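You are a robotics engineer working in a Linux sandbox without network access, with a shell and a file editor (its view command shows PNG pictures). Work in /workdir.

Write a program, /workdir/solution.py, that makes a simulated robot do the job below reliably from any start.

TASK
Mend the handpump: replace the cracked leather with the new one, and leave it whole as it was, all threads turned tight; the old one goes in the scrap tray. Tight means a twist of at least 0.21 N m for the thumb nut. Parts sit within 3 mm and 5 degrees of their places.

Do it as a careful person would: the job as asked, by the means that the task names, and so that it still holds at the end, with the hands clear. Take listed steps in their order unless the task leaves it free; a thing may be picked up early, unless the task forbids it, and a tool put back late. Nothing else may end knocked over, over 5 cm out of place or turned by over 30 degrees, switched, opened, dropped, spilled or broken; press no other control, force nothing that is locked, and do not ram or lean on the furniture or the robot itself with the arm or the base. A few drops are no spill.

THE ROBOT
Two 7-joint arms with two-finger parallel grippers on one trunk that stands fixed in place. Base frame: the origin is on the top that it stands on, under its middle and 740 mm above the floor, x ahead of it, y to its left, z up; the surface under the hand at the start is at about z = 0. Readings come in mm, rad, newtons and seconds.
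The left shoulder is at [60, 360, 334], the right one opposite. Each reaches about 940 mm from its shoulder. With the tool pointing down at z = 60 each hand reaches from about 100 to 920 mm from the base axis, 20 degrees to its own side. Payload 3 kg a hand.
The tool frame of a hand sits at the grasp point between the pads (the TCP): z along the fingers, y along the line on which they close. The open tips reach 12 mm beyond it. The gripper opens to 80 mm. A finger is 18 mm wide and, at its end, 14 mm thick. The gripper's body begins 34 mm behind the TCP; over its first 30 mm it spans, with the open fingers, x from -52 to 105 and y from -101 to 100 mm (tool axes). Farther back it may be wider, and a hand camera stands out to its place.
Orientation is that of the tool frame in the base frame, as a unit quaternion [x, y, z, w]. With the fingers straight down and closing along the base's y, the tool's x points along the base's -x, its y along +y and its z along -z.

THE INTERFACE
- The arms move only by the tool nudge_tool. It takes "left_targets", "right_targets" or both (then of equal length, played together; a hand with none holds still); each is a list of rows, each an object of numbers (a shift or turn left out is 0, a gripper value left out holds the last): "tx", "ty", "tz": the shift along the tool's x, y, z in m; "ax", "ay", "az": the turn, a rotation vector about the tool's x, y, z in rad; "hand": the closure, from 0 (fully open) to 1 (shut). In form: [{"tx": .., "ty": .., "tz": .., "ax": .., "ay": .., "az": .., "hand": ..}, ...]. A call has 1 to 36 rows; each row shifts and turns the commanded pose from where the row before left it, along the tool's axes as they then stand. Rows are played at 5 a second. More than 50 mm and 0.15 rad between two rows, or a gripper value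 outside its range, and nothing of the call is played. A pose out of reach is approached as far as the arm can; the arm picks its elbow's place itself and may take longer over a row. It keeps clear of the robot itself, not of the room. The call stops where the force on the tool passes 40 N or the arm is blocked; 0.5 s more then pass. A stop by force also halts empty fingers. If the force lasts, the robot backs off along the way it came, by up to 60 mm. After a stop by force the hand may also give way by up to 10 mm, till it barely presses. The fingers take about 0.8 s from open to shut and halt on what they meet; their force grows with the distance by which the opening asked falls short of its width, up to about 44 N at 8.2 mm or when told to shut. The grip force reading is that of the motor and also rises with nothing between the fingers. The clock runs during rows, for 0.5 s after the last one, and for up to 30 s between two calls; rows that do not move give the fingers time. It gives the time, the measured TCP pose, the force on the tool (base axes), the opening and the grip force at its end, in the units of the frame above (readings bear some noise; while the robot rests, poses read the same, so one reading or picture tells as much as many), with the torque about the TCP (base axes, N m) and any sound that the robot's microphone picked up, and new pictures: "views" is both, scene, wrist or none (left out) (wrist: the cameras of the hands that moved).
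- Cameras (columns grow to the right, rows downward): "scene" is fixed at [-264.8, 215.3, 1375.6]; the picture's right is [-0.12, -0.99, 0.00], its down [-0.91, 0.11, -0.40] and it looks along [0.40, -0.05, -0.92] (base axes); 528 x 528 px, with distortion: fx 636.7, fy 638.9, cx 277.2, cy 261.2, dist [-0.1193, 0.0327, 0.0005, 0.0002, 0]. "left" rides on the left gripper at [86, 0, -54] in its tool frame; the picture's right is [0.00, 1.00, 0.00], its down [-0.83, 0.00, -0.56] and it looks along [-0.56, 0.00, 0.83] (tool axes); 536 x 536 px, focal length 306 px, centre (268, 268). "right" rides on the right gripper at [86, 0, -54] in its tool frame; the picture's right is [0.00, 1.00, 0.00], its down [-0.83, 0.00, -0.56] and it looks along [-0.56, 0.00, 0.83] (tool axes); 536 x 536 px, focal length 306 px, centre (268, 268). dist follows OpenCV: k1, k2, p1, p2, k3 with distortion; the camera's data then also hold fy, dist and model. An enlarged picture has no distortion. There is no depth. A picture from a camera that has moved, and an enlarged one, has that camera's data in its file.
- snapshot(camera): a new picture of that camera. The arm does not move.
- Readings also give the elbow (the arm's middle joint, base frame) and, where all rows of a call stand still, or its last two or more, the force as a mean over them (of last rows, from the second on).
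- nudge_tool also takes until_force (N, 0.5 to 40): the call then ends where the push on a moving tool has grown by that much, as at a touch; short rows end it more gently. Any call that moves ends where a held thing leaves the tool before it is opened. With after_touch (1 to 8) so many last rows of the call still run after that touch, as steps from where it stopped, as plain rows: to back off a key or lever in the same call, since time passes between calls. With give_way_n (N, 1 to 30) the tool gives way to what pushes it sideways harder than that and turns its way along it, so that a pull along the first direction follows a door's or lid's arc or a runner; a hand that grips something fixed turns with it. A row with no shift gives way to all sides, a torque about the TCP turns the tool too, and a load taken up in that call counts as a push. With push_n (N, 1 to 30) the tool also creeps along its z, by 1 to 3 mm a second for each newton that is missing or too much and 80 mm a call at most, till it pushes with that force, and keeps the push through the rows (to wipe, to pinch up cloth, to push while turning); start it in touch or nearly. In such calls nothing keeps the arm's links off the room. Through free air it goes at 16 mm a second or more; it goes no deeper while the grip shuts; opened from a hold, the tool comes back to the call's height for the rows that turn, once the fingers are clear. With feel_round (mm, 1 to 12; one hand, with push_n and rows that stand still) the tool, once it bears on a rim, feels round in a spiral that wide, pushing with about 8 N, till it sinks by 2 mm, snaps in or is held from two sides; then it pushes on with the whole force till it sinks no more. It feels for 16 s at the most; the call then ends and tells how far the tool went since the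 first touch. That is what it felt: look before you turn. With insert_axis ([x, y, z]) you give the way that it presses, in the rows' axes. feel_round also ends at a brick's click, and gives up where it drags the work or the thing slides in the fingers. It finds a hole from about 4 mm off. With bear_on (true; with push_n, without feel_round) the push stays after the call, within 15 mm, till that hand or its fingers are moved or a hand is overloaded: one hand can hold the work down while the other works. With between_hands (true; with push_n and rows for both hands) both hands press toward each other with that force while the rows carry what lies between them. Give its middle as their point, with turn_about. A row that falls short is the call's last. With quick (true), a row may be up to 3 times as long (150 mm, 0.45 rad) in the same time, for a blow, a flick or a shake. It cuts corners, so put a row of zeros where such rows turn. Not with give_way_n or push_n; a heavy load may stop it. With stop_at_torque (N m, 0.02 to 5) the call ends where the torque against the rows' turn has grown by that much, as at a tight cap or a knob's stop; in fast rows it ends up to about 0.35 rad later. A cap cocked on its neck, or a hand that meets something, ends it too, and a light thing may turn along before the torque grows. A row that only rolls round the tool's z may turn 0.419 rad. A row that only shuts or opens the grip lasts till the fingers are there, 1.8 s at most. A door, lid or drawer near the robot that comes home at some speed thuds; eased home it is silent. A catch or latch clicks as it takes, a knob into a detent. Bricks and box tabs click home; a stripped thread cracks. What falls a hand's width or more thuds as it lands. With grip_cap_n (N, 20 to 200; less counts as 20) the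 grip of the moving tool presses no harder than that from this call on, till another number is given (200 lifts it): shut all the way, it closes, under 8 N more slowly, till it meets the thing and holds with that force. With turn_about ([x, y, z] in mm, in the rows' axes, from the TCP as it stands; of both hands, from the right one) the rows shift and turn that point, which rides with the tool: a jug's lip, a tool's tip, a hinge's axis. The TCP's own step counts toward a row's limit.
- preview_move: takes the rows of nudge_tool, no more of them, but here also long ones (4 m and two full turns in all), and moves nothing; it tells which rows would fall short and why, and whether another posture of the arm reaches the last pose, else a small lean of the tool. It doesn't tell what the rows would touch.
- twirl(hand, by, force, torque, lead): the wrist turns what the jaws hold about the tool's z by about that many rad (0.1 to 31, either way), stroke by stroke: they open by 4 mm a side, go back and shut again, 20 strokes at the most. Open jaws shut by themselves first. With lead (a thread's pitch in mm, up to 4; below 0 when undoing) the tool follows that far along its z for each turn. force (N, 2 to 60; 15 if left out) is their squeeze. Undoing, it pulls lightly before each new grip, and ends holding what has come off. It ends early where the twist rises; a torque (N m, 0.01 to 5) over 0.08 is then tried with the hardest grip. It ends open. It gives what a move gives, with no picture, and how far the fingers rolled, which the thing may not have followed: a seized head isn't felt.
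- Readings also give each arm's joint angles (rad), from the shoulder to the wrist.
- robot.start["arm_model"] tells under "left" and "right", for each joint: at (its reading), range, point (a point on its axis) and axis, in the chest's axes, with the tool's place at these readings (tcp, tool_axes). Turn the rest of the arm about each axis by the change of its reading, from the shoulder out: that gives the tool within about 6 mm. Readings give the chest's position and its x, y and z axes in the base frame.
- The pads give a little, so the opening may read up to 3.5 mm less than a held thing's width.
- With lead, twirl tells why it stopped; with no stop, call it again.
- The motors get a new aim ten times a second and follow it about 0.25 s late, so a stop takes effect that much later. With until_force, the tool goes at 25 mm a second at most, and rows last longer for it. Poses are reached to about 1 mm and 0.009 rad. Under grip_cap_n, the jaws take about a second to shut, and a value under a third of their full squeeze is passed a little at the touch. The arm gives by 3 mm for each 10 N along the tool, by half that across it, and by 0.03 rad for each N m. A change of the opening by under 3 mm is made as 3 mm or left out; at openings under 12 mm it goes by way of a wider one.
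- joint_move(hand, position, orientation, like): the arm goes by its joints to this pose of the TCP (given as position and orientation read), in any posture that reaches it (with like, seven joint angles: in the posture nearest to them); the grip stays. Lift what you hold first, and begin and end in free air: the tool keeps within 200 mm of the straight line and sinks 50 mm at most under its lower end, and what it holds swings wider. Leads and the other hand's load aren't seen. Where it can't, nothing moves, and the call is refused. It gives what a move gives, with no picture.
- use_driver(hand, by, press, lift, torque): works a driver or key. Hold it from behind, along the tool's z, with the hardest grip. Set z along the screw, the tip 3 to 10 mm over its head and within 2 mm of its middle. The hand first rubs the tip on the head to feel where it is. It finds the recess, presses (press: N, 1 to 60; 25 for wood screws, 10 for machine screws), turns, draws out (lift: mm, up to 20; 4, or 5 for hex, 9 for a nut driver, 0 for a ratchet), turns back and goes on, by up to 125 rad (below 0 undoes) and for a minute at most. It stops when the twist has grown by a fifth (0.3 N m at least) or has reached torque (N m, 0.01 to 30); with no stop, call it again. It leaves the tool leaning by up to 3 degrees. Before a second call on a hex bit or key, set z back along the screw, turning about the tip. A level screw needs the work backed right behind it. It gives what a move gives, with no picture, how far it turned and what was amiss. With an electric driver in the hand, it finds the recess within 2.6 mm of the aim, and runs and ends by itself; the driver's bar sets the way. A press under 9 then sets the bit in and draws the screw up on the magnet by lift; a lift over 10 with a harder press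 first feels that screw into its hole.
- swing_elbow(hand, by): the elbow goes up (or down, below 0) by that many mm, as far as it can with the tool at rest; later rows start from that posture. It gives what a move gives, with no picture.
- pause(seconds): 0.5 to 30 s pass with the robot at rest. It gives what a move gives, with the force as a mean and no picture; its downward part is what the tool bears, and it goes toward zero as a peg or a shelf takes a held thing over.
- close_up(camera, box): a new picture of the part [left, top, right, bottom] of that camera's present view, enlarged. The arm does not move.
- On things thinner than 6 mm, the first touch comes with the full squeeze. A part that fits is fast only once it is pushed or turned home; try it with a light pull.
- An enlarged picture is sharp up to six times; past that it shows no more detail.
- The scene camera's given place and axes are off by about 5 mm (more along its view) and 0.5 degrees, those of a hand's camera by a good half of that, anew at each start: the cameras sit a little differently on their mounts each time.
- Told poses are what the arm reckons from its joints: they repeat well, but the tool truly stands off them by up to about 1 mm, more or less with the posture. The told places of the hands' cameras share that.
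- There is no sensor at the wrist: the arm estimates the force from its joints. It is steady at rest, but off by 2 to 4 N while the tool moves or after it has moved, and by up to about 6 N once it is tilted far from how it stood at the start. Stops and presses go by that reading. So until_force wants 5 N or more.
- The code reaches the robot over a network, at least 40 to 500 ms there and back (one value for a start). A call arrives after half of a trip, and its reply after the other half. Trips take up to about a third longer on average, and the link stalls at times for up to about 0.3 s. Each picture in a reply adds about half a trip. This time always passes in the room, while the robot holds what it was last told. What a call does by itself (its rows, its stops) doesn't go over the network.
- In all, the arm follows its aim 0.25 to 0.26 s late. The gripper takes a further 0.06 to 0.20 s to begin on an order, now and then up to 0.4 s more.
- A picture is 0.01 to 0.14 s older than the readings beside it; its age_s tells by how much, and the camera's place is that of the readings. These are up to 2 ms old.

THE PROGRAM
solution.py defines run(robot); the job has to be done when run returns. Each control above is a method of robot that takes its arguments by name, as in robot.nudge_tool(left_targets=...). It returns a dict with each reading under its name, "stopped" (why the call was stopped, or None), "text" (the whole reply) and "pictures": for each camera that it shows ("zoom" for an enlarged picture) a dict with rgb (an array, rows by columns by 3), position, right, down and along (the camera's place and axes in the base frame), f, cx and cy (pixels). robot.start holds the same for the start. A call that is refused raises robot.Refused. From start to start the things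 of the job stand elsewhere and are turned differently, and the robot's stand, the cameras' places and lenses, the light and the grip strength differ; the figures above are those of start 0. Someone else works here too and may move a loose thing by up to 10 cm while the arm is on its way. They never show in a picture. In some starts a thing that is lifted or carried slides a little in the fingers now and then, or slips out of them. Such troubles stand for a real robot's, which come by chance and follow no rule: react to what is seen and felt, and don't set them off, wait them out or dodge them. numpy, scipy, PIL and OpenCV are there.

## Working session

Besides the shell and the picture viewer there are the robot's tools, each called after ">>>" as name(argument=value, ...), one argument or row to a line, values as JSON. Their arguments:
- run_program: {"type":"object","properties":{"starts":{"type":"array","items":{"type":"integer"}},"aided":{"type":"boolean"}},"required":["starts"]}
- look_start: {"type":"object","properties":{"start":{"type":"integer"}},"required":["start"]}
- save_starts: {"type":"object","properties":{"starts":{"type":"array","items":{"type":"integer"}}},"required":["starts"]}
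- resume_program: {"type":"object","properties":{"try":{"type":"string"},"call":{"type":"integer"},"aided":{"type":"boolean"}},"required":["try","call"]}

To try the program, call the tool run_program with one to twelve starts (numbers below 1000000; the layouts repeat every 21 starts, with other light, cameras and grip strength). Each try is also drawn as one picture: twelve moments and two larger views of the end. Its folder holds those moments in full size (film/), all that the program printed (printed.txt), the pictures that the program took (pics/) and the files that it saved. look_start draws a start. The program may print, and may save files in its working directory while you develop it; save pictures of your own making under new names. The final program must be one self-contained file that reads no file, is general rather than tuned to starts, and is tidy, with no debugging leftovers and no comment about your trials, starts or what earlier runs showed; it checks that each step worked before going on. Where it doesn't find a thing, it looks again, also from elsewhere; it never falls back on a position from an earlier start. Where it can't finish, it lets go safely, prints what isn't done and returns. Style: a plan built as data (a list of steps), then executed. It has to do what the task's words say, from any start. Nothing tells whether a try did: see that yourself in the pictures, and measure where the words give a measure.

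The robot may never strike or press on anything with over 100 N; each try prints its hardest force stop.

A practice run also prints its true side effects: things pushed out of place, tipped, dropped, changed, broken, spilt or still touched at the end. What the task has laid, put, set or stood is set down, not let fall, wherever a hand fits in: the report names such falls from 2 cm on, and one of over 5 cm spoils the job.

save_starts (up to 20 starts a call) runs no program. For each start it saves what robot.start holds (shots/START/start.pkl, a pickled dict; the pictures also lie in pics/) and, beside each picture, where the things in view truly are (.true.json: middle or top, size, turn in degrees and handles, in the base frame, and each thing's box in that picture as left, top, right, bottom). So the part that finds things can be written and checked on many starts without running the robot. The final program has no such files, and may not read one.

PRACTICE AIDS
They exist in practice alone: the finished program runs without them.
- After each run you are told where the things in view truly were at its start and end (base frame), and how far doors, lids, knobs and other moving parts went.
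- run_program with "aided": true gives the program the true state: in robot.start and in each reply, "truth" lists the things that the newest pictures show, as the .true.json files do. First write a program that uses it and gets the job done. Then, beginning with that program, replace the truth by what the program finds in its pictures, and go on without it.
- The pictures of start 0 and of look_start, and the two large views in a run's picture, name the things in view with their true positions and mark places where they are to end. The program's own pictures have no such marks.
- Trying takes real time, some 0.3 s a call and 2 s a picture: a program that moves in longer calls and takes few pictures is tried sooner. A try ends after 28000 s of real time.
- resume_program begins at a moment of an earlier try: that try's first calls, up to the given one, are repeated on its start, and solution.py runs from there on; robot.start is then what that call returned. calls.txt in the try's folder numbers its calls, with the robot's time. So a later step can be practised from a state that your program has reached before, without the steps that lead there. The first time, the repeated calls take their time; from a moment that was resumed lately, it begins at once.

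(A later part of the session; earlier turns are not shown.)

```bash
cd /workdir; ls; wc -l src/*; cat src/h_job.py
```

```text
dev
pics
runs
shots
solution.py
src
start0
   190 src/a_geometry.py
    81 src/b_edges.py
   178 src/c_vision.py
   205 src/d_things.py
   350 src/e_arms.py
   176 src/f_routes.py
   285 src/g_scene.py
   486 src/h_job.py
  1951 total


# ----------------------------------------------------------------------------------------- the job

PITCH, TURNS = 1.25, 6.
TIGHT, WANTED_TWIST = .21, .33
# The tilts, with their costs, from which a nut that is let go settles more nearly upright.
TIPPING = (5., 0.), (15., 0.), (26., 1.), (105., 4.), (115., 5.)
FINGER_ROOM = 16.
ATTEMPTS = 16
LEEWAYS = 0., 0., 6., 6., 12., 12.


class Job(Scene):
    """The handling.  `busy` names the arm and the thing that it is at, `ends` the ends of its route,
    `held` the lifted thing's pose in the tool's frame, and `middle` the middle of the strokes at a nut."""

    def __init__(self, robot):
        super().__init__(robot)
        self.busy = self.ends = self.held = self.middle = None
        self.turns, self.twists, self.loose = {}, {}, set()
        self.trued = False

    # Picking up, carrying and setting down

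    def takings(self, arm, name, hold, T, leeway):
        kind = THINGS[name][0]
        room = self.room(arm, hold.opening, name, (), leeway)
        with_thing = self.room(arm, hold.opening, name, placed(T, kind.solids), leeway)
        return room, takings(arm, room, with_thing, hold, grips_on(kind, hold, T, leeway))

    def is_clear(self, arm, name, way):
        room = self.room(arm, self.hold(name).opening, name, (), max(LEEWAYS))
        return room.follow(arm.joints[None], np.array([way]))[1][0] > 0

    def arrive(self, arm, name, first, last, way):
        """Go to the first posture of a way, if there is a path back from its last; stay if the way is then in reach."""
        opening, blamed = self.hold(name).opening, way[-3]
        try:
            arm.go([opening])
            self.room(arm, opening, name).path(last, PARKED)
            blamed = way[2]
            self.travel(arm, first)
            arm.stance = stance_of(arm.aim, way[0][3])
            if self.is_clear(arm, name, way) and arm.reaches(way[1:]):
                return True
            blamed = way[-3 if arm.reaches(way[1:4]) else 2]
        except Trouble as why:
            print(why)
        arm.shunned.append(blamed)
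        self.rest(PARKED)
        return False

    def routes(self, name, near, fars, leeway=0., wanted=1):
        """For each arm, the routes of a thing between the pose `near` and one of `fars`.

        Many of these searches may follow each other, so each begins with a call that keeps the link alive.
        """
        kind, hold = THINGS[name][0], hold_for(name, near)
        if hold is LEATHER_HOLD and self.on_studs(name, near):
            hold = LEATHER_ON_STUDS
        self.rest(PARKED)
        self.arms[0].pause()
        return [find_routes(arm, *self.takings(arm, name, hold, near, leeway), kind, hold, fars, wanted) for arm in self.arms]

    def start_route(self, name, near, fars, inward=False):
        """Bring an arm to the gate of a route from `near` to one of `fars`, or back; returns the arm or None."""
        for leeway in LEEWAYS:
            options = [routes[0] for routes in self.routes(name, near, fars, leeway) if routes]
            for _, arm, *ends in sorted(options, key=lambda route: route.cost):
                self.ends = source, goal = ends[::-1] if inward else ends
                way = [source.gate, backed(source.grip, GATE - 15), source.grip, source.lifted, source.over,
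                       source.via, goal.over, goal.grip, backed(goal.grip, GATE), goal.gate]
                if self.arrive(arm, name, source.posture, goal.posture, way):
                    return arm
        return None

    def reach_for(self, arm, name, T, planned):
        """From the gate, bring the open jaws round a thing; returns its pose in the tool's frame."""
        kind, hold, seen = THINGS[name][0], self.hold(name), self.at[name]
        found = self.examine([arm], name, seen, 1.4)
        if found.share < FOUND:
            self.lost.add(name)
            raise Trouble(f'the {name} is not where it was')
        self.note_pose(name, found.pose)
        if apart(found.pose, seen)[1] > 20:
            raise Trouble(f'the {name} lies otherwise than it seemed')
        aimed = found.pose @ inverse(seen) @ T
        if self.seated(name) and (kind is not NUT or name in self.felt):
            aimed = T @ level(0, -.7 * (kind is PUMP), 0)
        grip = stance_for(aimed, inverse(tool_pose(planned)) @ T, planned[3])
        self.busy = arm, name
        arm.go([backed(grip, GATE - 15)], grip_cap_n=hold.force)
        why = arm.move([grip], step=5., until_force=12.)
        if why not in (None, 'out of reach') or np.linalg.norm(arm.pose[:3, 3] - grip[:3]) > hold.tolerance:
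            raise Trouble(f'the fingers do not get round the {name}')
        return inverse(arm.pose) @ aimed

    def has_hold(self, arm, name):
        low, high = self.hold(name).widths
        return low < arm.width < high

    def check_grip(self, arm, name):
        if not self.has_hold(arm, name):
            self.lost.add(name)
            raise Trouble(f'the jaws do not hold the {name}')

    def pick_up(self, arm, name, source):
        held = self.reach_for(arm, name, source.pose, source.grip)
        arm.go([0., 0.])
        self.check_grip(arm, name)
        self.held, gripping = held, arm.stance
        if arm.feel(raised(gripping, min(self.hold(name).rise, 27)), 22. if name == 'pump' else 16., step=3.):
            arm.pause(1.)
            self.check_grip(arm, name)
            arm.lower(gripping, 0.)
            self.held = None
            self.loose.discard(name)
            raise Trouble(f'the {name} does not come free')
        arm.go([source.lifted], step=10.)

    def deliver(self, arm, name, source, goal):
        """From anywhere on a route, carry the held thing to its goal and put it down."""
        way = [source.lifted, source.over, source.via, goal.over, goal.lifted]
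        passed = [(leg, s) for leg in range(1, len(way)) for s in between(way[leg - 1], way[leg], 5., 2.)]
        leg, s = min(passed, key=lambda item: sum(apart(tool_pose(item[1]), arm.aim)))
        arm.stance = stance_of(arm.aim, s[3])
        arm.go(way[leg:], step=18., swing=6.)
        self.look_at_held(arm, name)
        (self.thread_on if self.on_studs(name, goal.pose) else self.set_down)(arm, name, goal)

    def look_at_held(self, arm, name):
        self.check_grip(arm, name)
        view = (THINGS[name][0] is NUT and arm.look(arm.pose[:3, 3], 42)) or arm.look()
        self.held = self.see_held(arm, name, self.held, view)
        return view

    def set_down(self, arm, name, goal):
        target = stance_for(goal.pose, self.held, goal.grip[3])
        if np.abs(target - goal.grip)[3:].max() > 8 and not self.is_clear(arm, name, [arm.stance, raised(target, 33), target]):
            target = goal.grip
        arm.go([raised(target, 33)], step=10.)
        if arm.lower(target, 8.) > (30 if name in self.dropped else 14):
            arm.go([goal.lifted], step=10.)
            raise Trouble(f'the {name} did not come to rest')
        self.check_grip(arm, name)
        self.laid(name, pose((arm.pose @ self.held - goal.pose)[:3, 3] * [1, 1, 0]) @ goal.pose)

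    def thread_on(self, arm, name, goal):
        """Lower the held thing over the studs; where it meets them, look again and try a little to one side."""
        is_nut, base = THINGS[name][0] is NUT, self.at['base']
        clear = STUD_TOP - SEATS[name][2, 3]

        def over_seat(height, aside=(0, 0)):
            skew = np.degrees(narrowing(arm.width) * self.held[1, 0] * self.held[1, 1])
            return stance_for(base @ level(*aside, height, skew) @ SEATS[name], self.held, goal.grip[3])
        for aside in ((0, 0), (0, 0), (1.2, 0), (-1.2, 0), (0, 1.2), (0, -1.2), (2.4, 0), (-2.4, 0)):
            arm.go([over_seat(clear + 6)], step=8.)
            view = self.look_at_held(arm, name)
            if is_nut:
                arm.go([over_seat(clear + 5, aside)] + [over_seat(clear + 2, aside)] * 2, step=5.)
                arm.feel_round()
            else:
                base = self.see_base(arm, name, self.held, view)
                arm.go([over_seat(clear + 5, aside)] * 2, step=5.)
                arm.lower(over_seat(0, aside))
            height = arm.pose[2, 3] - over_seat(0)[2]
            if height < THREAD * is_nut + 4:
                self.check_grip(arm, name)
                return self.laid(name, self.rests_on_studs(name))
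            arm.go([raised(arm.stance, clear + 6 - height)], step=4.)
        arm.go([goal.lifted], step=10.)
        raise Trouble(f'the {name} does not go over the studs')

    def laid(self, name, T):
        self.at[name], self.held = T, None
        self.dropped.discard(name)
        if tilt_of(T) > ASKEW:
            self.lost.add(name)
            self.dropped.add(name)

    def let_go(self):
        """Open and draw back; from a thing that has slipped, level at first, so as not to hook it."""
        arm, name = self.busy
        hold = self.hold(name)
        s = arm.stance if self.middle is None else np.r_[arm.stance[:3], self.middle[3:]]
        self.busy = self.held = self.middle = None
        opening = max(hold.opening, min(arm.width, hold.widths[1]) + 8)
        arm.go([opening, opening])
        arm.move([s, raised(backed(s, 30), -22. * (name in self.lost)), backed(s, GATE), gate_of(s, hold)], step=15.)

    def carry(self, name, near, fars, inward=False):
        """Carry a thing from `near` to one of `fars`, or the other way; tells whether an arm had a route."""
        arm = self.start_route(name, near, fars, inward)
        if arm:
            self.pick_up(arm, name, self.ends[0])
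            self.deliver(arm, name, *self.ends)
            self.let_go()
        return bool(arm)

    def give_up(self, arm, name):
        """Note that a thing has to be searched for under the hand; if it still hangs in the jaws, lower it till it is borne."""
        self.at[name], self.held = level(*arm.pose[:2, 3], 0, yaw_of(arm.pose @ self.held)), None
        self.lost.add(name)
        self.dropped.add(name)
        if arm.width > 4:
            arm.move([raised(arm.stance, -arm.stance[2])], step=4., until_force=10.)
            arm.forget_aim()

    def make_safe(self):
        """After a trouble: take what is lifted back, or else on to its goal, and draw the hand away."""
        if not self.busy:
            return
        arm, name = self.busy
        arm.shunned.append(arm.stance)
        ways = [1, -1]
        while self.held is not None:
            arm.pause(1.5)
            try:
                if ways and self.has_hold(arm, name):
                    self.deliver(arm, name, *self.ends[::ways.pop()])
                else:
                    self.give_up(arm, name)
            except Trouble as why:
                print(why)
        self.let_go()

    # The nuts

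    def reach_nut(self, name):
        """Bring a hand round a nut on its stud: the arm, its stance over the seat, and half its stroke."""
        self.rest(PARKED)
        for leeway in LEEWAYS:
            options = [(taking, arm) for arm in self.arms for taking in self.takings(arm, name, NUT_TURNING, self.seat(name), leeway)[1][:1]]
            for (_, (_, s, half, _), posture, _), arm in sorted(options, key=lambda option: option[0].cost):
                way = [gate_of(s, NUT_TURNING), s] + [raised(swung(s, k * half), h) for k, h in ((-1, 0), (1, 0), (1, 11), (-1, 11))]
                if self.arrive(arm, name, posture, posture, way):
                    self.reach_for(arm, name, self.at[name], raised(s, self.at[name][2, 3] - NUT_SEAT))
                    return arm, self.feel_centre(arm, name, half), half
        raise Trouble(f'neither arm has a way to turn the {name}')

    def feel_centre(self, arm, name, half):
        """Grip a nut on its stud from two sides; each grip draws the hand to the nut's middle."""
        s = self.middle = arm.stance
        lines = []
        for angle in (half, -half):
            arm.go([NUT_HOLD.opening, swung(s, angle), swung(s, angle), 0., 0.])
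            self.check_grip(arm, name)
            lines.append([*arm.pose[:2, 1], arm.pose[:2, 1] @ arm.pose[:2, 3]])
        lines = np.array(lines)
        s = np.r_[np.linalg.solve(lines[:, :2], lines[:, 2]), NUT_SEAT + NUT_HOLD.height, s[3:]]
        self.note_stud(name, s)
        return s

    def on_thread(self, name, s, angle, press=0.):
        """The stance at an angle from s, at the height to which the nut has been turned."""
        return raised(swung(s, angle), np.clip(PITCH * self.turns[name], 0, THREAD) - press)

    def comes_up(self, arm, way):
        """Follow a way that ends gripping a nut, and pull lightly; tells whether the nut came along."""
        pulled = raised(way[-1], 3.)
        arm.go([*way, pulled, pulled, pulled], swing=8.5)
        return arm.pose[2, 3] > way[-1][2] + 1.6

    def undo(self, name):
        """Turn a nut till it is off its thread, and leave it on the stud."""
        arm, s, half = self.reach_nut(name)
        self.turns.setdefault(name, 0.)
        way = [self.on_thread(name, s, -half)]
        while self.turns[name] < 2 * TURNS:
            self.turns[name] += half / 180
            end = self.on_thread(name, s, half)
            free = self.comes_up(arm, way + [0., end])
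            self.check_grip(arm, name)
            self.at[name] = pose((end[2] - s[2]) * UP) @ self.seat(name)
            if free:
                self.turns[name], self.at[name] = TURNS, self.rests_on_studs(name)
                self.loose.add(name)
                arm.go([end])
                return self.let_go()
            way = [end, NUT_HOLD.opening] + [self.on_thread(name, s, -half)] * 2
        raise Trouble(f'the {name} does not come off')

    def stroke(self, arm, name, s, half):
        """Make a tightening stroke in short turns: the torques read, and whether the jaws were forced apart."""
        torques, widths = [], [arm.width]
        for angle in np.linspace(half, -half, 7)[1:]:
            arm.go([self.on_thread(name, s, angle, .4)] * 3)
            torques.append(arm.read('wrist_torque')[2])
            widths.append(arm.width)
        return np.array(torques), (widths - np.minimum.accumulate(widths)).max() > .45

    def regrip(self, arm, name, s, half, *more):
        """Go back with open jaws to the beginning of a tightening stroke, grip, and go on as told."""
        arm.go([NUT_HOLD.opening] + [self.on_thread(name, s, half)] * 2 + [0., *more], swing=8.5)
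        self.turns[name] -= half / 180
        self.check_grip(arm, name)

    def run_down(self, arm, name, s, half):
        """Press and turn a nut till its thread holds against a pull, then turn it to one turn above its seat."""
        for _ in range(int(270 / half)):
            self.regrip(arm, name, s, half, self.on_thread(name, s, half, 1.5), self.on_thread(name, s, -half, 1.8))
            end = self.on_thread(name, s, -half)
            loose = self.comes_up(arm, [end])
            arm.go([end])
            if not loose:
                break
            self.turns[name] = TURNS
        else:
            raise Trouble(f'the thread of the {name} does not catch')
        while self.turns[name] > 1:
            self.regrip(arm, name, s, half, self.on_thread(name, s, -half, .7))
        self.at[name] = self.seat(name)

    def tighten(self, name):
        """Turn a nut till it has stood still in three strokes; undo it if that happens far above its seat.

        The torque reading alone is too rough to tell: the ribs of the nut have to force the jaws apart as well.
        """
        if not self.seated(name):
            return self.put_on(name)
        arm, s, half = self.reach_nut(name)
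        self.run_down(arm, name, s, half)
        arm.go([NUT_HOLD.opening] + [self.on_thread(name, s, half)] * 2, swing=8.5)
        idle, stands = self.stroke(arm, name, s, half)[0].mean(), []
        while self.turns[name] > -4 and len(stands) < 3:
            self.regrip(arm, name, s, half)
            torques, forced = self.stroke(arm, name, s, half)
            if forced and torques.max() - idle > WANTED_TWIST:
                stands.append((self.turns[name], torques.max() - idle))
        self.turns[name] = 0.
        self.let_go()
        if len(stands) < 3:
            raise Trouble(f'the {name} does not come to a stand')
        if stands[0][0] > .4:
            return self.undo(name)
        self.twists[name] = np.median([twist for _, twist in stands])

    # The steps

    def find_things(self, *names):
        for arm in self.arms:
            arm.calibrate()
        if 'base' not in self.at:
            self.survey(['handpump'])
            found = self.at.pop('handpump')
            self.at['base'] = best(self.examine(self.arms, 'handpump', found @ level(0, 0, 0, yaw)) for yaw in (0, 180)).pose
            for name in ('pump', 'cracked leather', 'right nut', 'left nut'):
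                self.at[name] = self.seat(name)
        self.survey(names)

    def true_cameras(self):
        """Set both cameras by the base, whose place is known by touch."""
        for arm in self.arms:
            found = self.examine([arm], 'base', self.at['base'], 2.)
            if found.share > FOUND:
                arm.true_camera(apply(found.pose, 22 * UP), apply(self.at['base'], 22 * UP))
        self.trued = True

    def spots(self, name):
        """Free spots for a thing, off the lanes from the base to the tray and to what is yet to be fetched."""
        ends = {'tray', 'new leather', *self.dropped} - {name}
        lanes = [rod(self.at['base'][:3, 3] + UP, self.at[end][:3, 3] * [1, 1, 0], 1.)._replace(swell=60.) for end in ends]
        return free_spots(THINGS[name][0], self.screens(name), lanes, self.at[name])

    def handy(self, name, spots, goal):
        """Those of the spots from where an arm can carry a thing to its goal."""
        routes = itertools.chain(*self.routes(name, goal, spots, wanted=60))
        return sorted(((route.far.pose, route.cost) for route in routes), key=lambda far: far[1])

    def choices(self, name, goal):
        """Lists of poses in which to lay a thing down, the best list first.  What is overturned is tipped back by stages."""
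        kind, T, spots = THINGS[name][0], self.at[name], self.spots(name)
        if kind is NUT and tilt_of(T) > ASKEW:
            stages = [(lying(tilt), more) for tilt, more in TIPPING if tilt < max(tilt_of(T) - 20, 6)]
            tipped = [(spot @ lie, cost + more) for spot, cost in spots for lie, more in stages]
            moved = [(spot @ lying(tilt_of(T)), cost) for spot, cost in spots]
            yield tipped
            yield [far for far in moved[:150:7] if any(self.routes(name, far[0], tipped))]
            yield moved
        elif self.hold(name) is LEATHER_PINCH:
            for lie in pose(FINGER_ROOM * UP) @ edgewise(70), edgewise(90):
                yield [(spot @ lie, cost) for spot, cost in spots]
        else:
            if not self.seated(name):
                yield self.handy(name, spots, goal)
            yield spots

    def neighbours(self, name):
        """The loose things round a thing, the nearest first; none if no arm could take it even without them."""
        distance = {other: apart(self.at[other], self.at[name])[0] for other in SEATS if other != name and self.at[other][2, 3] < 2}
        near = sorted((other for other in distance if distance[other] < 250), key=distance.get)
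        cleared = copy.copy(self)
        cleared.at = {other: T for other, T in self.at.items() if other not in near}
        if any(cleared.takings(arm, name, self.hold(name), self.at[name], max(LEEWAYS))[1] for arm in self.arms):
            yield from near

    def lay_aside(self, name, goal=None):
        """Lay a thing on a free spot of the bench; if no arm has a way to it, move a neighbour instead."""
        if THINGS[name][0] is NUT and self.seated(name) and name not in self.loose:
            return self.undo(name)
        for thing in itertools.chain([name], self.neighbours(name)):
            choices = self.choices(thing, goal if thing == name and goal is not None else self.rests_on_studs(thing))
            if any(fars and self.carry(thing, self.at[thing], fars) for fars in choices):
                return None
        raise Trouble(f'neither arm has a way to carry the {name}')

    def scrap(self, name):
        T = self.at[name]
        fars = [(self.at['tray'] @ level(0, 0, TRAY_FLOOR, way + yaw), abs(yaw) / 30)
                for yaw in sorted(range(-24, 25, 6), key=abs) for way in (0, 180)]
        if self.hold(name) is LEATHER_PINCH or not self.carry(name, T, fars):
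            self.lay_aside(name, fars[0][0])

    def put_on(self, name):
        T = self.at[name]
        fars = [(T @ level(0, 0, 0, yaw), 0.) for yaw in (range(0, 360, 10) if THINGS[name][0] is NUT else [0])]
        if tilt_of(T) > ASKEW or not self.carry(name, self.rests_on_studs(name), fars, inward=True):
            self.lay_aside(name)

    # The checks

    def are_found(self, *names):
        return all(name in self.at and name not in self.lost for name in names)

    def are_trued(self):
        return self.trued

    def is_undone(self, name):
        return name in self.loose

    def is_aside(self, name):
        return self.at[name][2, 3] < 2 and tilt_of(self.at[name]) < ASKEW

    def is_in_tray(self, name):
        return (np.abs(apply(inverse(self.at['tray']) @ self.at[name], PLATE[0])) < [101, 56, 55]).all()

    def is_seated(self, name):
        return self.seated(name) and (THINGS[name][0] is NUT or apart(self.at[name], self.seat(name))[1] < 90)

    def is_tight(self, name):
        return self.twists.get(name, 0.) > TIGHT and self.seated(name)

    def perform(self, step):
        """Do a step, look at the outcome, and go on till its check holds."""
        for attempt in range(ATTEMPTS + 1):
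            try:
                self.make_safe()
                if attempt or self.lost or not self.at:
                    self.survey([name for name in self.at if name != 'base' and (name in step.things or not self.seated(name))])
                if step.check(self, *step.things):
                    return True
                if attempt < ATTEMPTS:
                    step.action(self, *step.things)
            except Trouble as why:
                print(f'{step.title}: {why}')
        return False


Step = namedtuple('Step', 'title action check things')
PLAN = [
    Step('find the things', Job.find_things, Job.are_found, ['tray', 'new leather', 'leaflet']),
    Step('undo the right nut', Job.undo, Job.is_undone, ['right nut']),
    Step('true the cameras', Job.true_cameras, Job.are_trued, []),
    Step('lay the right nut aside', Job.lay_aside, Job.is_aside, ['right nut']),
    Step('undo the left nut', Job.undo, Job.is_undone, ['left nut']),
    Step('lay the left nut aside', Job.lay_aside, Job.is_aside, ['left nut']),
    Step('lift off the pump', Job.lay_aside, Job.is_aside, ['pump']),
    Step('put the cracked leather in the scrap tray', Job.scrap, Job.is_in_tray, ['cracked leather']),
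    Step('lay the new leather on the base', Job.put_on, Job.is_seated, ['new leather']),
    Step('put the pump back', Job.put_on, Job.is_seated, ['pump']),
    Step('put the left nut on', Job.put_on, Job.is_seated, ['left nut']),
    Step('turn the left nut tight', Job.tighten, Job.is_tight, ['left nut']),
    Step('put the right nut on', Job.put_on, Job.is_seated, ['right nut']),
    Step('turn the right nut tight', Job.tighten, Job.is_tight, ['right nut']),
    Step('see that the cracked leather is still in the tray', Job.scrap, Job.is_in_tray, ['cracked leather']),
]


def run(robot):
    job = Job(robot)
    for number, step in enumerate(PLAN):
        if not job.perform(step):
            print('Not done:', '; '.join(later.title for later in PLAN[number:]))
            return
    print('Done. Twist in N m:', ', '.join(f'{name} {twist:.2f}' for name, twist in job.twists.items()))
```

```bash
cd /workdir; cat src/f_routes.py; cat src/g_scene.py
```

```text
# ------------------------------------------------------------------------------------------ routes

# How a thing is held: the TCP's height over its bottom, how far off that may be, the least and greatest
# width there, the jaws' opening on the way in, their force, the lift that frees it from the studs, the
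# height that the hand keeps over it while it comes near, and its grips (azimuth, lean, half a stroke, cost).
# The hand is too wide to stand upright beside the barrel, so it leans away from the pump at a nut.
# A gripped leather narrows, so its holes fit the studs only if the jaws close gently and across it.
Hold = namedtuple('Hold', 'height tolerance widths opening force rise headroom grips')
NUT_HOLD = Hold(17.5, 3., (18., 33.), 40., 200., 16., 0.,
                [(a, lean, 0, cost) for a in range(0, 360, 10) for lean, cost in ((25, 0), (-45, 1.5), (45, 2))])
NUT_TURNING = NUT_HOLD._replace(rise=11., grips=[(a + 180 * (lean < 0), lean, half, 150 / half + abs(a) / 200 + cost)
                                                 for lean, cost in ((25, 0), (38, .8), (-50, 1.2))
                                                 for a in range(-60, 61, 6) for half in (50, 45, 40, 34, 27, 21, 16)])
LEATHER_LEANS = 0, -12, 10, 16, 22, -25, -38
LEATHER_HOLD = Hold(19.2, 5., (16., 25.), 44., 20., 42., 0.,
                    [(a, lean, 0, abs(lean) / 25) for a in range(0, 360, 10) for lean in LEATHER_LEANS])
LEATHER_ON_STUDS = LEATHER_HOLD._replace(grips=[(side + a, lean, 0, (a / 12) ** 2 + abs(lean) / 25)
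                                                for side in (0, 180) for a in range(-20, 21, 5) for lean in LEATHER_LEANS])
LEATHER_PINCH = Hold(22., 5., (-1., 12.), 66., 20., 42., 0.,
                     [(a, lean, 0, abs(lean) / 25) for a in (0, 180) for lean in (-50, -38, -25, -12, 0, 12, 25)])
PUMP_HOLD = Hold(112., 4., (41., 57.), 76., 200., 42., 40.,
                 [(a, lean, 0, cost) for a in range(0, 360, 15) for lean, cost in ((-55, 0), (-48, .2), (-65, 2), (55, 3))])

THINGS = {'handpump': (HANDPUMP, None), 'base': (BASE, None), 'tray': (TRAY, None), 'leaflet': (LEAFLET, None),
          'pump': (PUMP, PUMP_HOLD), 'right nut': (NUT, NUT_HOLD), 'left nut': (NUT, NUT_HOLD),
          'cracked leather': (OLD_LEATHER, LEATHER_HOLD), 'new leather': (NEW_LEATHER, LEATHER_HOLD)}
SEATS = {'pump': level(0, 0, PUMP_SEAT), 'right nut': level(STUDS[1], 0, NUT_SEAT), 'left nut': level(STUDS[0], 0, NUT_SEAT, 180),
         'cracked leather': level(0, 0, LEATHER_SEAT), 'new leather': level(0, 0, LEATHER_SEAT)}
GATE, ASKEW = 70., 4.

Grip = namedtuple('Grip', 'pose stance half cost')
Taking = namedtuple('Taking', 'cost grip first last')
# One end of a route: the thing's pose there, the arm's posture at the gate, and the hand's stances:
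# at the gate with open jaws, gripping, with the thing lifted clear, at carrying height, and midway.
End = namedtuple('End', 'pose posture gate grip lifted over via')
Route = namedtuple('Route', 'cost arm near far')


def hold_for(name, T):
    hold = THINGS[name][1]
    return LEATHER_PINCH if hold is LEATHER_HOLD and tilt_of(T) > 60 else hold


def gate_of(s, hold):
    """The stance from which the hand comes in to a grip."""
    return raised(backed(s, GATE), hold.headroom)


def grips_on_loose_nut(T, leeway):
    """Jaws that close along the line about which a nut is tipped can tip it back; others can only shift it.

    With leeway the hand keeps a little back and takes the nut with the pads' ends.
    """
    foot, height = footing(T), NUT_HOLD.height
    if not ASKEW < tilt_of(T) < 170:
        places = [(foot @ level(0, 0, 0, yaw), (0, 0, height), a, 0.) for yaw in range(0, 360, 10) for a in (0, 180)]
    else:
        places = [(foot, (0, 0, height), a, 3. * (a % 180 > 0)) for a in range(0, 360, 10)]
        places += [(foot, (-3.5, 0, 16), a, 2.) for a in (90, 270) if tilt_of(T) > 80]
    return [Grip(F @ lying(tilt_of(T)), stance(apply(F, place + leeway * (np.sign(lean) * heading(a) / 2 + UP / 6)), yaw_of(F) + a, lean), 0, cost)
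            for F, place, a, cost in places for lean in (-55, -48, -38, -25, -12, 0, 12, 25)]


def grips_on_overturned_leather(T):
    """Pinches across the plate, leaning away from the knob; the closing jaws stand the plate on its edge and in line."""
    along = T[:3, 0] * np.sign(np.cross(UP, T[:3, 2]) @ T[:3, 0])
    grips = []
    for x, skew in itertools.product((-55, -32, 32, 55), range(-45, 46, 15)):
        foot = level(*(T[:2, 3] + x * along[:2]), 0, np.degrees(np.arctan2(along[1], along[0])) + skew)
        grips += [Grip(foot @ level(-x, 2, 0) @ edgewise(90), stance(foot[:3, 3] + LEATHER_PINCH.height * UP, yaw_of(foot) + a, lean),
                       0, cost + abs(x) / 25 + (skew / 25) ** 2) for a, lean, _, cost in LEATHER_PINCH.grips if x * lean * (90 - a) >= 0]
    return grips


def grips_on_loose_pump(T):
    """Grips on the cap and on the barrel; those cost more in which the pump's weight would swing it."""
    tools = [T @ tool_pose(stance(z * UP, a, lean)) for z in (60, 75, 112) for a in range(0, 360, 10)
             for lean in (-48, -55, -62, -70, -78, -86, 55, 70)]
    return [Grip(T, stance_of(tool), 0, (np.cross(apply(T, 60 * UP) - tool[:3, 3], UP) @ tool[:3, 1] / 20) ** 2) for tool in tools]


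def grips_on(kind, hold, T, leeway):
    if hold is LEATHER_PINCH:
        return grips_on_overturned_leather(T)
    if hold in (NUT_HOLD, PUMP_HOLD) and (tilt_of(T) > ASKEW or T[2, 3] < LEATHER_SEAT):
        return grips_on_loose_nut(T, leeway) if kind is NUT else grips_on_loose_pump(T)
    return [Grip(T, stance_of(T @ tool_pose(stance(hold.height * UP, a, lean))), *rest) for a, lean, *rest in hold.grips]


def stance_for(T, held, azimuth):
    """The stance that brings a thing to T if it has the pose `held` in the tool's frame; both may be many."""
    return stance_of(T @ inverse(held), azimuth)


def tightness(gap):
    return np.maximum(0, 1 - gap / 14) ** 2


def awkwardness(Q):
    return .1 * np.linalg.norm((Q - LOOKOUT)[:, :6], axis=1)


def takings(arm, room, room_with_thing, hold, grips):
    """The ways to make one of the grips, turn the thing and lift it, the cheapest first."""
    ways = np.array([[gate_of(s, hold), backed(s, GATE - 15), s, swung(s, -half), swung(s, half),
                      *[raised(swung(s, k * half), hold.rise) for k in (1, -1, 0)]] for _, s, half, _ in grips])
    costs = np.array([grip.cost for grip in grips]) + arm.dislike(ways[:, 2:5]).max(1)
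    fitting = np.flatnonzero(np.all([room_with_thing.hand_fits(ways[:, k]) for k in range(5)], 0))
    if not len(fitting):
        return []
    first, index = room_with_thing.postures(ways[fitting, 0], int(np.clip(1500 / len(fitting), 10, 60)))
    last, gap = room_with_thing.follow(first, ways[fitting[index], :5])
    first, last, index, gap = (a[gap > 0] for a in (first, last, fitting[index], gap))
    last, lift_gap = room.follow(last, ways[index, 4:])
    costs = costs[index] + tightness(np.minimum(gap, lift_gap)) + awkwardness(first)
    return [Taking(costs[i], grips[index[i]], first[i], last[i]) for i in np.argsort(costs) if lift_gap[i] > 0]


def draft_routes(kind, hold, taken, fars, count=30000):
    """Random carries from the takings to `fars`: the indices of both, the stances, the load's balls and the costs."""
    i, j = ((len(options) * RANDOM.random(count) ** power).astype(int) for options, power in ((taken, 2.5), (fars, 2.)))
    a, near, near_cost = (np.array(part)[i] for part in zip(*((t.grip.stance, t.grip.pose, t.cost) for t in taken)))
    far, far_cost = (np.array(part)[j] for part in zip(*fars))
    held = inverse(tool_pose(a)) @ near
    b = stance_for(far, held, a[:, 3])
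    b[:, 3] -= 360 * np.sign(b[:, 3] - a[:, 3]) * (RANDOM.random(count) < .2)
    lifted, extra = raised(a, hold.rise), RANDOM.choice([0, 0, 35, 70, 130], count)
    leave = shifted(raised(lifted, extra), (kind is NUT) * (35 * np.sign(a[:, 4:5]) * heading(a[:, 3]) + 15 * UP))
    drop = np.where(RANDOM.random(count) < .33, np.maximum(45, leave[:, 2] - b[:, 2]), RANDOM.choice([45, 75], count))
    detour = RANDOM.choice([0, 1], (count, 1)) * RANDOM.uniform([-30, -90, 0, -40, 0, 0], [150, 90, 110, 40, 0, 0], (count, 6))
    ways = np.stack([gate_of(a, hold), a, lifted, leave, (leave + raised(b, drop)) / 2 + detour, raised(b, drop),
                     b, backed(b, GATE), gate_of(b, hold)], 1)
    effort = np.abs(b[:, 3] - a[:, 3]) + extra + drop + np.linalg.norm(detour, axis=1)
    balls = np.array(kind.balls, float)
    loads = np.dstack([riding(held, balls), np.tile(balls[:, 3], (count, 1))])
    return i, j, ways, loads, near_cost + far_cost + effort / 200 + .3 * RANDOM.random(count)


def find_routes(arm, room, taken, kind, hold, fars, wanted=1):
    """Some cheap routes from one of the takings to one of `fars` (pose, cost), the cheapest first."""
    if not taken or not fars:
        return []
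    i, j, ways, loads, costs = draft_routes(kind, hold, taken, fars)
    costs += arm.dislike(ways[:, 6])
    Q, gaps = np.array([taking.last for taking in taken])[i], np.full(len(i), 50.)
    order = np.r_[np.argsort(costs[:3000]), 3000:len(costs)]
    order = order[(np.abs(ways[order, 6, 4:]) < [90, 25 if hold is LEATHER_PINCH else 8]).all(1)]
    found, followed = [], 0
    for live in np.split(order, 200 * np.cumsum(range(1, 17))):
        for k in (6, 7, 8, 5, 4, 3):
            live = live[room.hand_fits(ways[live, k])] if len(live) else live
        followed += len(live)
        for legs, loaded in ((slice(2, 4), False), (slice(3, 6), True), (slice(5, 9), False)):
            Q[live], gap = room.follow(Q[live], ways[live, legs], loads[live] if loaded else None)
            gaps[live], live = np.minimum(gaps[live], gap), live[gap > 0]
        found += list(live)
        if len(found) >= wanted or followed > 3000:
            break
    costs += tightness(gaps) + awkwardness(Q)
    return [Route(costs[k], arm, End(taken[i[k]].grip.pose, taken[i[k]].first, *ways[k, :5]),
                  End(fars[j[k]][0], Q[k], *ways[k, [8, 6]], raised(ways[k, 6], 33), *ways[k, [5, 4]]))
            for k in sorted(found, key=lambda k: costs[k])]


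def free_spots(kind, solids, lanes, origin):
    """Poses (with costs, the cheapest first) in which a thing that is at `origin` can stand elsewhere on the bench,
    clear of the solids and, if possible, off the lanes."""
    poses = np.array([level(x, y, 0, yaw) for x in range(90, 421, 30) for y in range(-420, 391, 30) for yaw in range(0, 360, 30)])
    balls = np.array(kind.balls + [(0, 0, 110, 30)], float)
    free, off_lanes = ((Solids(some).distance(riding(poses, balls)) - balls[:, 3]).min(1) for some in (solids, lanes))
    wanted = 80 if kind is not NUT else 120 if tilt_of(origin) > ASKEW else 55
    away = np.linalg.norm(poses[:, :2, 3] - origin[:2, 3], axis=1)
    cost = away / 160 + np.maximum(wanted - free, 0) / 25 + np.maximum(60 - off_lanes, 0) / 45
    return [(poses[i], cost[i]) for i in np.argsort(cost) if free[i] > 15 and away[i] > 70][:1500]


# ---------------------------------------------------------------------------------- what is where

FOUND, SURE, PLAIN = .55, .7, .8
# A fallen nut comes to rest in one of these ways (tilt, yaw), on nothing higher than the base's board.
HIGHEST_FOOTING = 26.
NUT_LIES = [(0., 0.), (180., 0.)] + [(90., yaw) for yaw in range(0, 360, 30)]


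def best(fits, guess=None):
    return max(fits, key=lambda found: found.evidence, default=Fit(guess, 0, 0))


def settled(solids, poses, points):
    """The poses let down from the height of the studs till one of the points meets the bench or a solid."""
    spots = riding(poses, np.array(points, float))
    corner = spots[..., :2].min((0, 1))
    cells = np.rint((spots[..., :2] - corner) / 4).astype(int)
    grid = corner + 4 * np.moveaxis(np.indices(cells.max((0, 1)) + 1), 0, -1)
    tops = np.max([z * (solids.distance(np.insert(grid, 2, z, axis=2)) < 1.6) for z in np.arange(4., 100., 4.)], 0)
    poses = poses.copy()
    poses[:, 2, 3] += (tops[cells[..., 0], cells[..., 1]] - spots[..., 2]).max(1)
    return poses


def distinct(poses, points, count):
    """The first few poses that put the points in clearly different places."""
    chosen = []
    for T in poses:
        if len(chosen) < count and all(np.abs(apply(T - other, points)).max() > 18 for other in chosen):
            chosen.append(T)
    return chosen


class Scene:
    """The arms and the things: `at` holds their poses, `lost` those that have to be searched for,
    `dropped` those that fell or toppled, and `felt` the places at which the studs were felt."""

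    def __init__(self, robot):
        self.arms = [Arm(robot, side) for side in SIDES]
        self.at, self.felt = {}, {}
        self.lost, self.dropped = set(), set()

    def seat(self, name):
        return self.at['base'] @ SEATS[name]

    def hold(self, name):
        return hold_for(name, self.at[name])

    def rests_on_studs(self, name):
        """The pose of a thing that is put over the studs and let go."""
        return pose(THREAD * (THINGS[name][0] is NUT) * UP) @ self.seat(name)

    def on_studs(self, name, T):
        off = inverse(self.seat(name)) @ T
        return np.linalg.norm(off[:2, 3]) < 10 and -6 < off[2, 3] < THREAD + 3 and tilt_of(T) < ASKEW

    def seated(self, name):
        return name in SEATS and name in self.at and name not in self.lost and self.on_studs(name, self.at[name])

    def note_stud(self, name, place):
        """Set the base, and what sits on it, by the places at which its studs were felt."""
        self.felt[name] = np.r_[place[:2], 0.]
        if len(self.felt) == 2:
            line = self.felt['right nut'] - self.felt['left nut']
            change = level(*sum(self.felt.values()) / 2, np.degrees(np.arctan2(line[1], line[0]))) @ inverse(self.at['base'])
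        else:
            change = pose((self.felt[name] - self.seat(name)[:3, 3]) * [1, 1, 0])
        for part in [part for part in self.at if self.seated(part)] + ['base']:
            self.at[part] = change @ self.at[part]

    def solids(self, *but, swell=0.):
        return MAST + [s for name, T in self.at.items() if name not in but for s in placed(T, THINGS[name][0].solids, swell)]

    def screens(self, *but):
        return self.solids(*but) + [s for arm in self.arms for s in foot_solids(arm.chain.points[0, 1])]

    # Going about

    def room(self, arm, opening, but=None, more=(), leeway=0.):
        other = self.arms[arm is self.arms[0]]
        robot = [*mast_fence(leeway), *foot_fence(other.chain.points[0, 1], leeway),
                 *placed(np.eye(4), other.chain.solids(other.joints), 13. - leeway / 2)]
        leaflet = (placed(self.at['leaflet'], LEAFLET.solids, 14. - leeway / 2) if 'leaflet' in self.at
                   else [block((140, -2000, 0), (2000, 2000, 275))])
        return Room(arm.chain, [BENCH, *WALLS, *robot, *leaflet, *more, *self.solids(but, 'leaflet', swell=3.)], opening, leeway)

    def travel(self, arm, posture):
        """Take an arm to a posture; where the robot goes otherwise than planned, plan anew by way of a freer one."""
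        room = self.room(arm, arm.width)
        for attempt in range(6):
            before = arm.joints
            if arm.travel(room.path(before, posture)):
                return
            if attempt or np.abs(arm.joints - before).max() < .01:
                arm.travel(room.path(arm.joints, room.freest(arm.joints + RANDOM.normal(0, .25, (60, 7)))))
        raise Trouble(f'the {arm.side} arm does not get there')

    def rest(self, posture):
        for arm in sorted(self.arms, key=lambda arm: arm.pose[2, 3]):
            if max(apart(arm.pose, arm.chain.shape(posture)[0][0])) > 4:
                self.travel(arm, posture)

    # Seeing

    def fit_standing(self, views, name, guess, wider=1.):
        """A thing's pose at the height and tilt of the guess, by the view that shows it best."""
        kind, foot = THINGS[name][0], level(*guess[:3, 3])
        spin = 0. if kind is NUT and abs(guess[2, 2]) > .99 else 25. if kind is NUT else 5. * wider
        pivot = inverse(guess) @ foot
        fits = [fit([view], about(kind, pivot), foot, (6 * wider, 6 * wider, 0, 0, 0, spin), (5, 5, .01, .01, .01, .01 + spin),
                    self.screens(name)) for view in views]
        good = [found for found in fits if found.evidence > 0] or [best(fits, foot)]
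        return Fit(best(good).pose @ inverse(pivot), sum(f.found for f in good), sum(f.missed for f in good))

    def fit_thing(self, views, name, guess, wider=1.):
        """Refine a thing's pose.  What has fallen may lie askew, and a nut in any of its stable ways."""
        kind = THINGS[name][0]
        if kind is not NUT and tilt_of(guess) > ASKEW:
            spans = np.array([6, 6, 6, 10, 6, 6])
            guess, wider = fit(views, kind, guess, wider * spans, spans, self.screens(name)).pose, .4
        found = self.fit_standing(views, name, guess, wider)
        if kind is NUT and (name in self.lost or found.share < PLAIN) and not self.on_studs(name, guess):
            return best(self.fit_standing(views, name, footing(guess) @ level(0, 0, 0, yaw) @ lying(tilt), wider)
                        for tilt, yaw in NUT_LIES)
        return found

    def examine(self, arms, name, guess, wider=1.):
        """Fit a thing in enlarged pictures; of the new leather, also tell which way its hinge points."""
        points = apply(guess, THINGS[name][0].edges(1e6 * UP)[:, :3])
        centre = (points.min(0) + points.max(0)) / 2
        radius = np.linalg.norm(points - centre, axis=1).max() + 16 * wider
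        views = list(filter(None, (arm.look(centre, radius) for arm in arms)))
        found = self.fit_thing(views, name, guess, wider)
        if name == 'new leather' and sum(hinge_side(view, found.pose) for view in views) < -.05:
            return found._replace(pose=found.pose @ level(0, 0, 0, 180))
        return found

    def fallen_poses(self, name, views, count=50000):
        """The likeliest poses of a fallen thing that lies on or against something near where it fell, or upside down."""
        kind, poses = THINGS[name][0], []
        above = level(*self.at[name][:2, 3], 30)
        for roll, spread in [(0, 0)] if kind is NUT else [(0, 20), (140, 6), (-140, 6)]:
            places = nudged(above, RANDOM.uniform(-1, 1, (count, 6)) * [130, 130, 0, 0, 0, 90 * (kind is not NUT)])
            tilts = RANDOM.normal([0, 0, 0, roll, 0, 0], [0, 0, 0, spread, .6 * spread, 0], (count, 6))
            batch = settled(Solids(self.screens(name)), places @ nudged(np.eye(4), tilts), [(0, 0, 0)] if kind is NUT else LEATHER_TIPS)
            batch = batch[(batch[:, 2, 3] < HIGHEST_FOOTING) | (kind is not NUT)]
            probes = [Probe(view, kind, above @ pose(axes=turn('x', roll)), []) for view in views]
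            scores = sum((probe.contrast(batch, 6.) for probe in probes if len(probe.rows)), np.zeros(len(batch)))
            poses += distinct(batch[np.argsort(-scores)[:400]], PLATE[0], 10 if spread > 10 else 4)
        return poses

    def resting(self, name, T):
        """A pose that is about level and close above or below a support, put flat on that."""
        flat = settled(Solids(self.screens(name)), level(*T[:3, 3], yaw_of(T))[None], [(0, 0, 0)])[0]
        return flat if name in SEATS and tilt_of(T) < ASKEW and abs(flat[2, 3] - T[2, 3]) < 8 else T

    def toppled_poses(self, views):
        """The poses in which the pump covers most of the brass in the views, each also turned by half."""
        maps = [view.brass(placed(np.eye(4), self.screens('pump', 'tray'), 4.)) for view in views]

        def cover(poses, blur):
            spots = riding(poses, PUMP_BRASS)
            return sum(bilinear(cv2.GaussianBlur(brass, (0, 0), blur), view.project(spots)).mean(1)
                       for view, brass in zip(views, maps)) + np.minimum(spots[..., 2].min(1), 0) / 50
        poses = []
        for view, brass in 2 * list(zip(views, maps)):
            odds = cv2.blur(brass, (9, 9)).ravel().astype(float).clip(.01) ** 4
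            rays = view.rays(np.c_[np.divmod(RANDOM.choice(len(odds), 30000, p=odds / odds.sum()), brass.shape[1])[::-1]])
            batch = np.tile(np.eye(4), (30000, 1, 1))
            batch[:, :3, :3] = Rotation.from_euler('ZXZ', RANDOM.random((30000, 3)) * [360, 100, 360], degrees=True).as_matrix()
            batch[:, :3, 3] = view.eye + rays * (view.eye[2] - RANDOM.uniform(25, 150, (30000, 1))) / np.maximum(-rays[:, 2:], .2)
            batch = batch @ level(0, 0, -60)
            poses.append(batch[np.argsort(-cover(batch, 6.))[:80]])
        poses = np.concatenate(poses)
        for size in np.geomspace(12, 1.5, 14):
            trials = poses[:, None] @ nudged(np.eye(4), np.r_[np.zeros((1, 6)), RANDOM.normal(0, size, (39, 6))])
            scores = cover(trials.reshape(-1, 4, 4), max(size / 2, 1.)).reshape(-1, 40)
            poses = trials[np.arange(len(poses)), scores.argmax(1)]
        return [T @ level(0, 0, 0, yaw) for T in distinct(poses[np.argsort(-scores.max(1))], PUMP_BRASS, 8) for yaw in (0, 180)]

    def credit(self, name, found):
        """The evidence for a pose.  A leather's counts less if it is askew, and far less if nothing bears it on some side."""
        if THINGS[name][1] is not LEATHER_HOLD or tilt_of(found.pose) < .5:
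            return found.evidence
        points = apply(found.pose, np.r_[PLATE[0], LEATHER_TIPS])
        gaps = np.minimum(Solids(self.screens(name)).distance(points), points[:, 2])
        contacts = points[gaps < gaps.min() + 5] - found.pose[:3, 3]
        return found.evidence * (.9 if (contacts @ heading(np.arange(0, 360, 10)).T).max(0).min() > -8 else .5)

    def guesses(self, name, views):
        """Rough poses in which the views may show a thing."""
        kind = THINGS[name][0]
        known, inner = Solids(self.screens(name)), kind.edges(1e6 * UP)[:, :3] * [.85, .85, 1] + UP
        guesses = [T for T in search(views, kind, (-120, -560), (620, 640), 0.)
                   if (known.distance(apply(T, inner)) > 0).mean() > .95][:6]
        if name in SEATS:
            guesses = [settled(known, T[None], [(0, 0, 0)])[0] for T in guesses]
        if name in self.at:
            guesses += [self.at[name]]
        if name in self.dropped:
            guesses += [self.rests_on_studs(name)] + ([] if kind is PUMP else self.fallen_poses(name, views))
        return guesses + (self.toppled_poses(views) if kind is PUMP else [])

    def seek(self, name, arms, views):
        """Search the whole bench for a thing.  The bare base has a leather's outline, so more is asked of a fit there."""
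        kind = THINGS[name][0]
        taken = [self.at[other][:2, 3] for other in SEATS if other in self.at.keys() - self.lost - {name} and not self.seated(other)]
        rough = [(self.fit_standing if kind is NUT else self.fit_thing)(views, name, T, 1.5) for T in self.guesses(name, views)]
        rough = [self.resting(name, found.pose) for found in sorted(rough, key=lambda found: -self.credit(name, found))
                 if found.share > .35 and all(np.linalg.norm(found.pose[:2, 3] - place) > 22 for place in taken)]
        if THINGS[name][1] is LEATHER_HOLD and name in self.dropped:
            rough = [self.resting(name, T @ face) for T in rough for face in LEATHER_FACES]
        fits = [self.examine(arms, name, T) for T in distinct(rough, [(0, 0, 0), (0, 0, 22)], 6 if name in self.dropped else 3)]
        fits = [found for found in fits if found.evidence >= (25 if kind is NUT else 10)
                and found.share > (SURE if name in SEATS and self.on_studs(name, found.pose) else FOUND)]
        if fits:
            self.note_pose(name, max(fits, key=lambda found: self.credit(name, found)).pose)
            self.lost.discard(name)
        return bool(fits)

    def note_pose(self, name, T):
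        """Note where a thing was seen; if it sits on the studs, they tell that better than a picture."""
        if name in SEATS and self.on_studs(name, T):
            turned = THINGS[name][0] is not NUT and abs(wrap(yaw_of(T) - yaw_of(self.seat(name)))) > 90
            T = self.at[name] if self.seated(name) else self.rests_on_studs(name) @ level(0, 0, 0, 180 * turned)
        self.at[name] = T

    def still_there(self, name, views):
        found = self.fit_standing(views, name, self.at[name])
        if found.missed and (found.share < SURE or THINGS[name][0] is NUT):
            found = self.examine(self.arms, name, self.at[name])
        if found.share > FOUND:
            self.note_pose(name, found.pose)
        return found.share > FOUND or not found.missed

    def survey(self, names):
        """Check from the resting arms that things are where they were, and search for those that are not."""
        self.rest(LOOKOUT)
        views = [arm.look() for arm in self.arms]
        self.lost.update(name for name in names if name not in self.at)
        for name in sorted(names, key=lambda name: name in self.lost):
            if name not in self.lost and self.still_there(name, views):
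                continue
            if self.seek(name, self.arms, views) or name not in self.lost:
                continue
            if name in SEATS and name in self.at:
                self.dropped.add(name)
            if not self.seek(name, self.arms, views) and not self.look_around(name):
                raise Trouble(f'the {name} is not to be seen')

    def look_around(self, name):
        """Search for a thing from other places over the bench."""
        for arm, sign in zip(self.arms, (1, -1)):
            for x, y in ((290, 100), (200, 20), (440, 150), (420, 380)):
                Q, _ = self.room(arm, arm.width).postures(np.array([stance((x, sign * y, 400), 180, -25)]), 20)
                if len(Q):
                    self.travel(arm, Q[awkwardness(Q).argmin()])
                    if self.seek(name, [arm], [arm.look()]):
                        self.rest(LOOKOUT)
                        return True
            self.rest(LOOKOUT)
        return False

    def see_held(self, arm, name, held, view):
        """The pose of a held thing in the tool's frame as the view shows it, or `held` if it does not."""
        kind, hold = THINGS[name][0], self.hold(name)
        jaws = level(*arm.pose[:3, 3], arm.stance[3])
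        pivot = inverse(arm.pose @ held) @ jaws
        shape = squashed(about(kind, pivot), arm.width) if hold is LEATHER_HOLD else about(kind, pivot)
        free = np.array([.5, .5, 1, 0, 0, 0] if kind is NUT else 6 * [1])
        slack = .01 + free * [2, .7, 1.5, 1, 3, 2]
        kept = fit([view], shape, jaws, free * [1.5, .5, 1.5, 0, 2, 2], slack, self.screens(name))
        slides = [(0, 0, -depth, 0, 0, 0) for depth in (0, 7, 14)] + [(0, 0, 0, 0, a, 0) for a in (-40, -20, 20, 40) if kind is PUMP]
        slid = best(fit([view], shape, T, free * [6, 1, 4, 2, 12, 12], 2.5 * slack, self.screens(name))
                    for T in nudged(jaws, np.array(slides, float)))
        found = slid if slid.evidence > kept.evidence + 8 else kept
        return inverse(arm.pose) @ found.pose @ inverse(pivot) if found.share > SURE else held

    def see_base(self, arm, name, held, view):
        """The base as a view shows it that also shows the held thing, so that the errors of both cancel."""
        screens = self.screens(name, 'base') + placed(arm.pose @ held, THINGS[name][0].solids)
        found = fit([view], BASE, self.at['base'], (2, 2, 0, 0, 0, 0), (1.5, 1.5, .3, .01, .01, .5), screens)
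        return found.pose if found.share > SURE and found.found > 20 else self.at['base']
```

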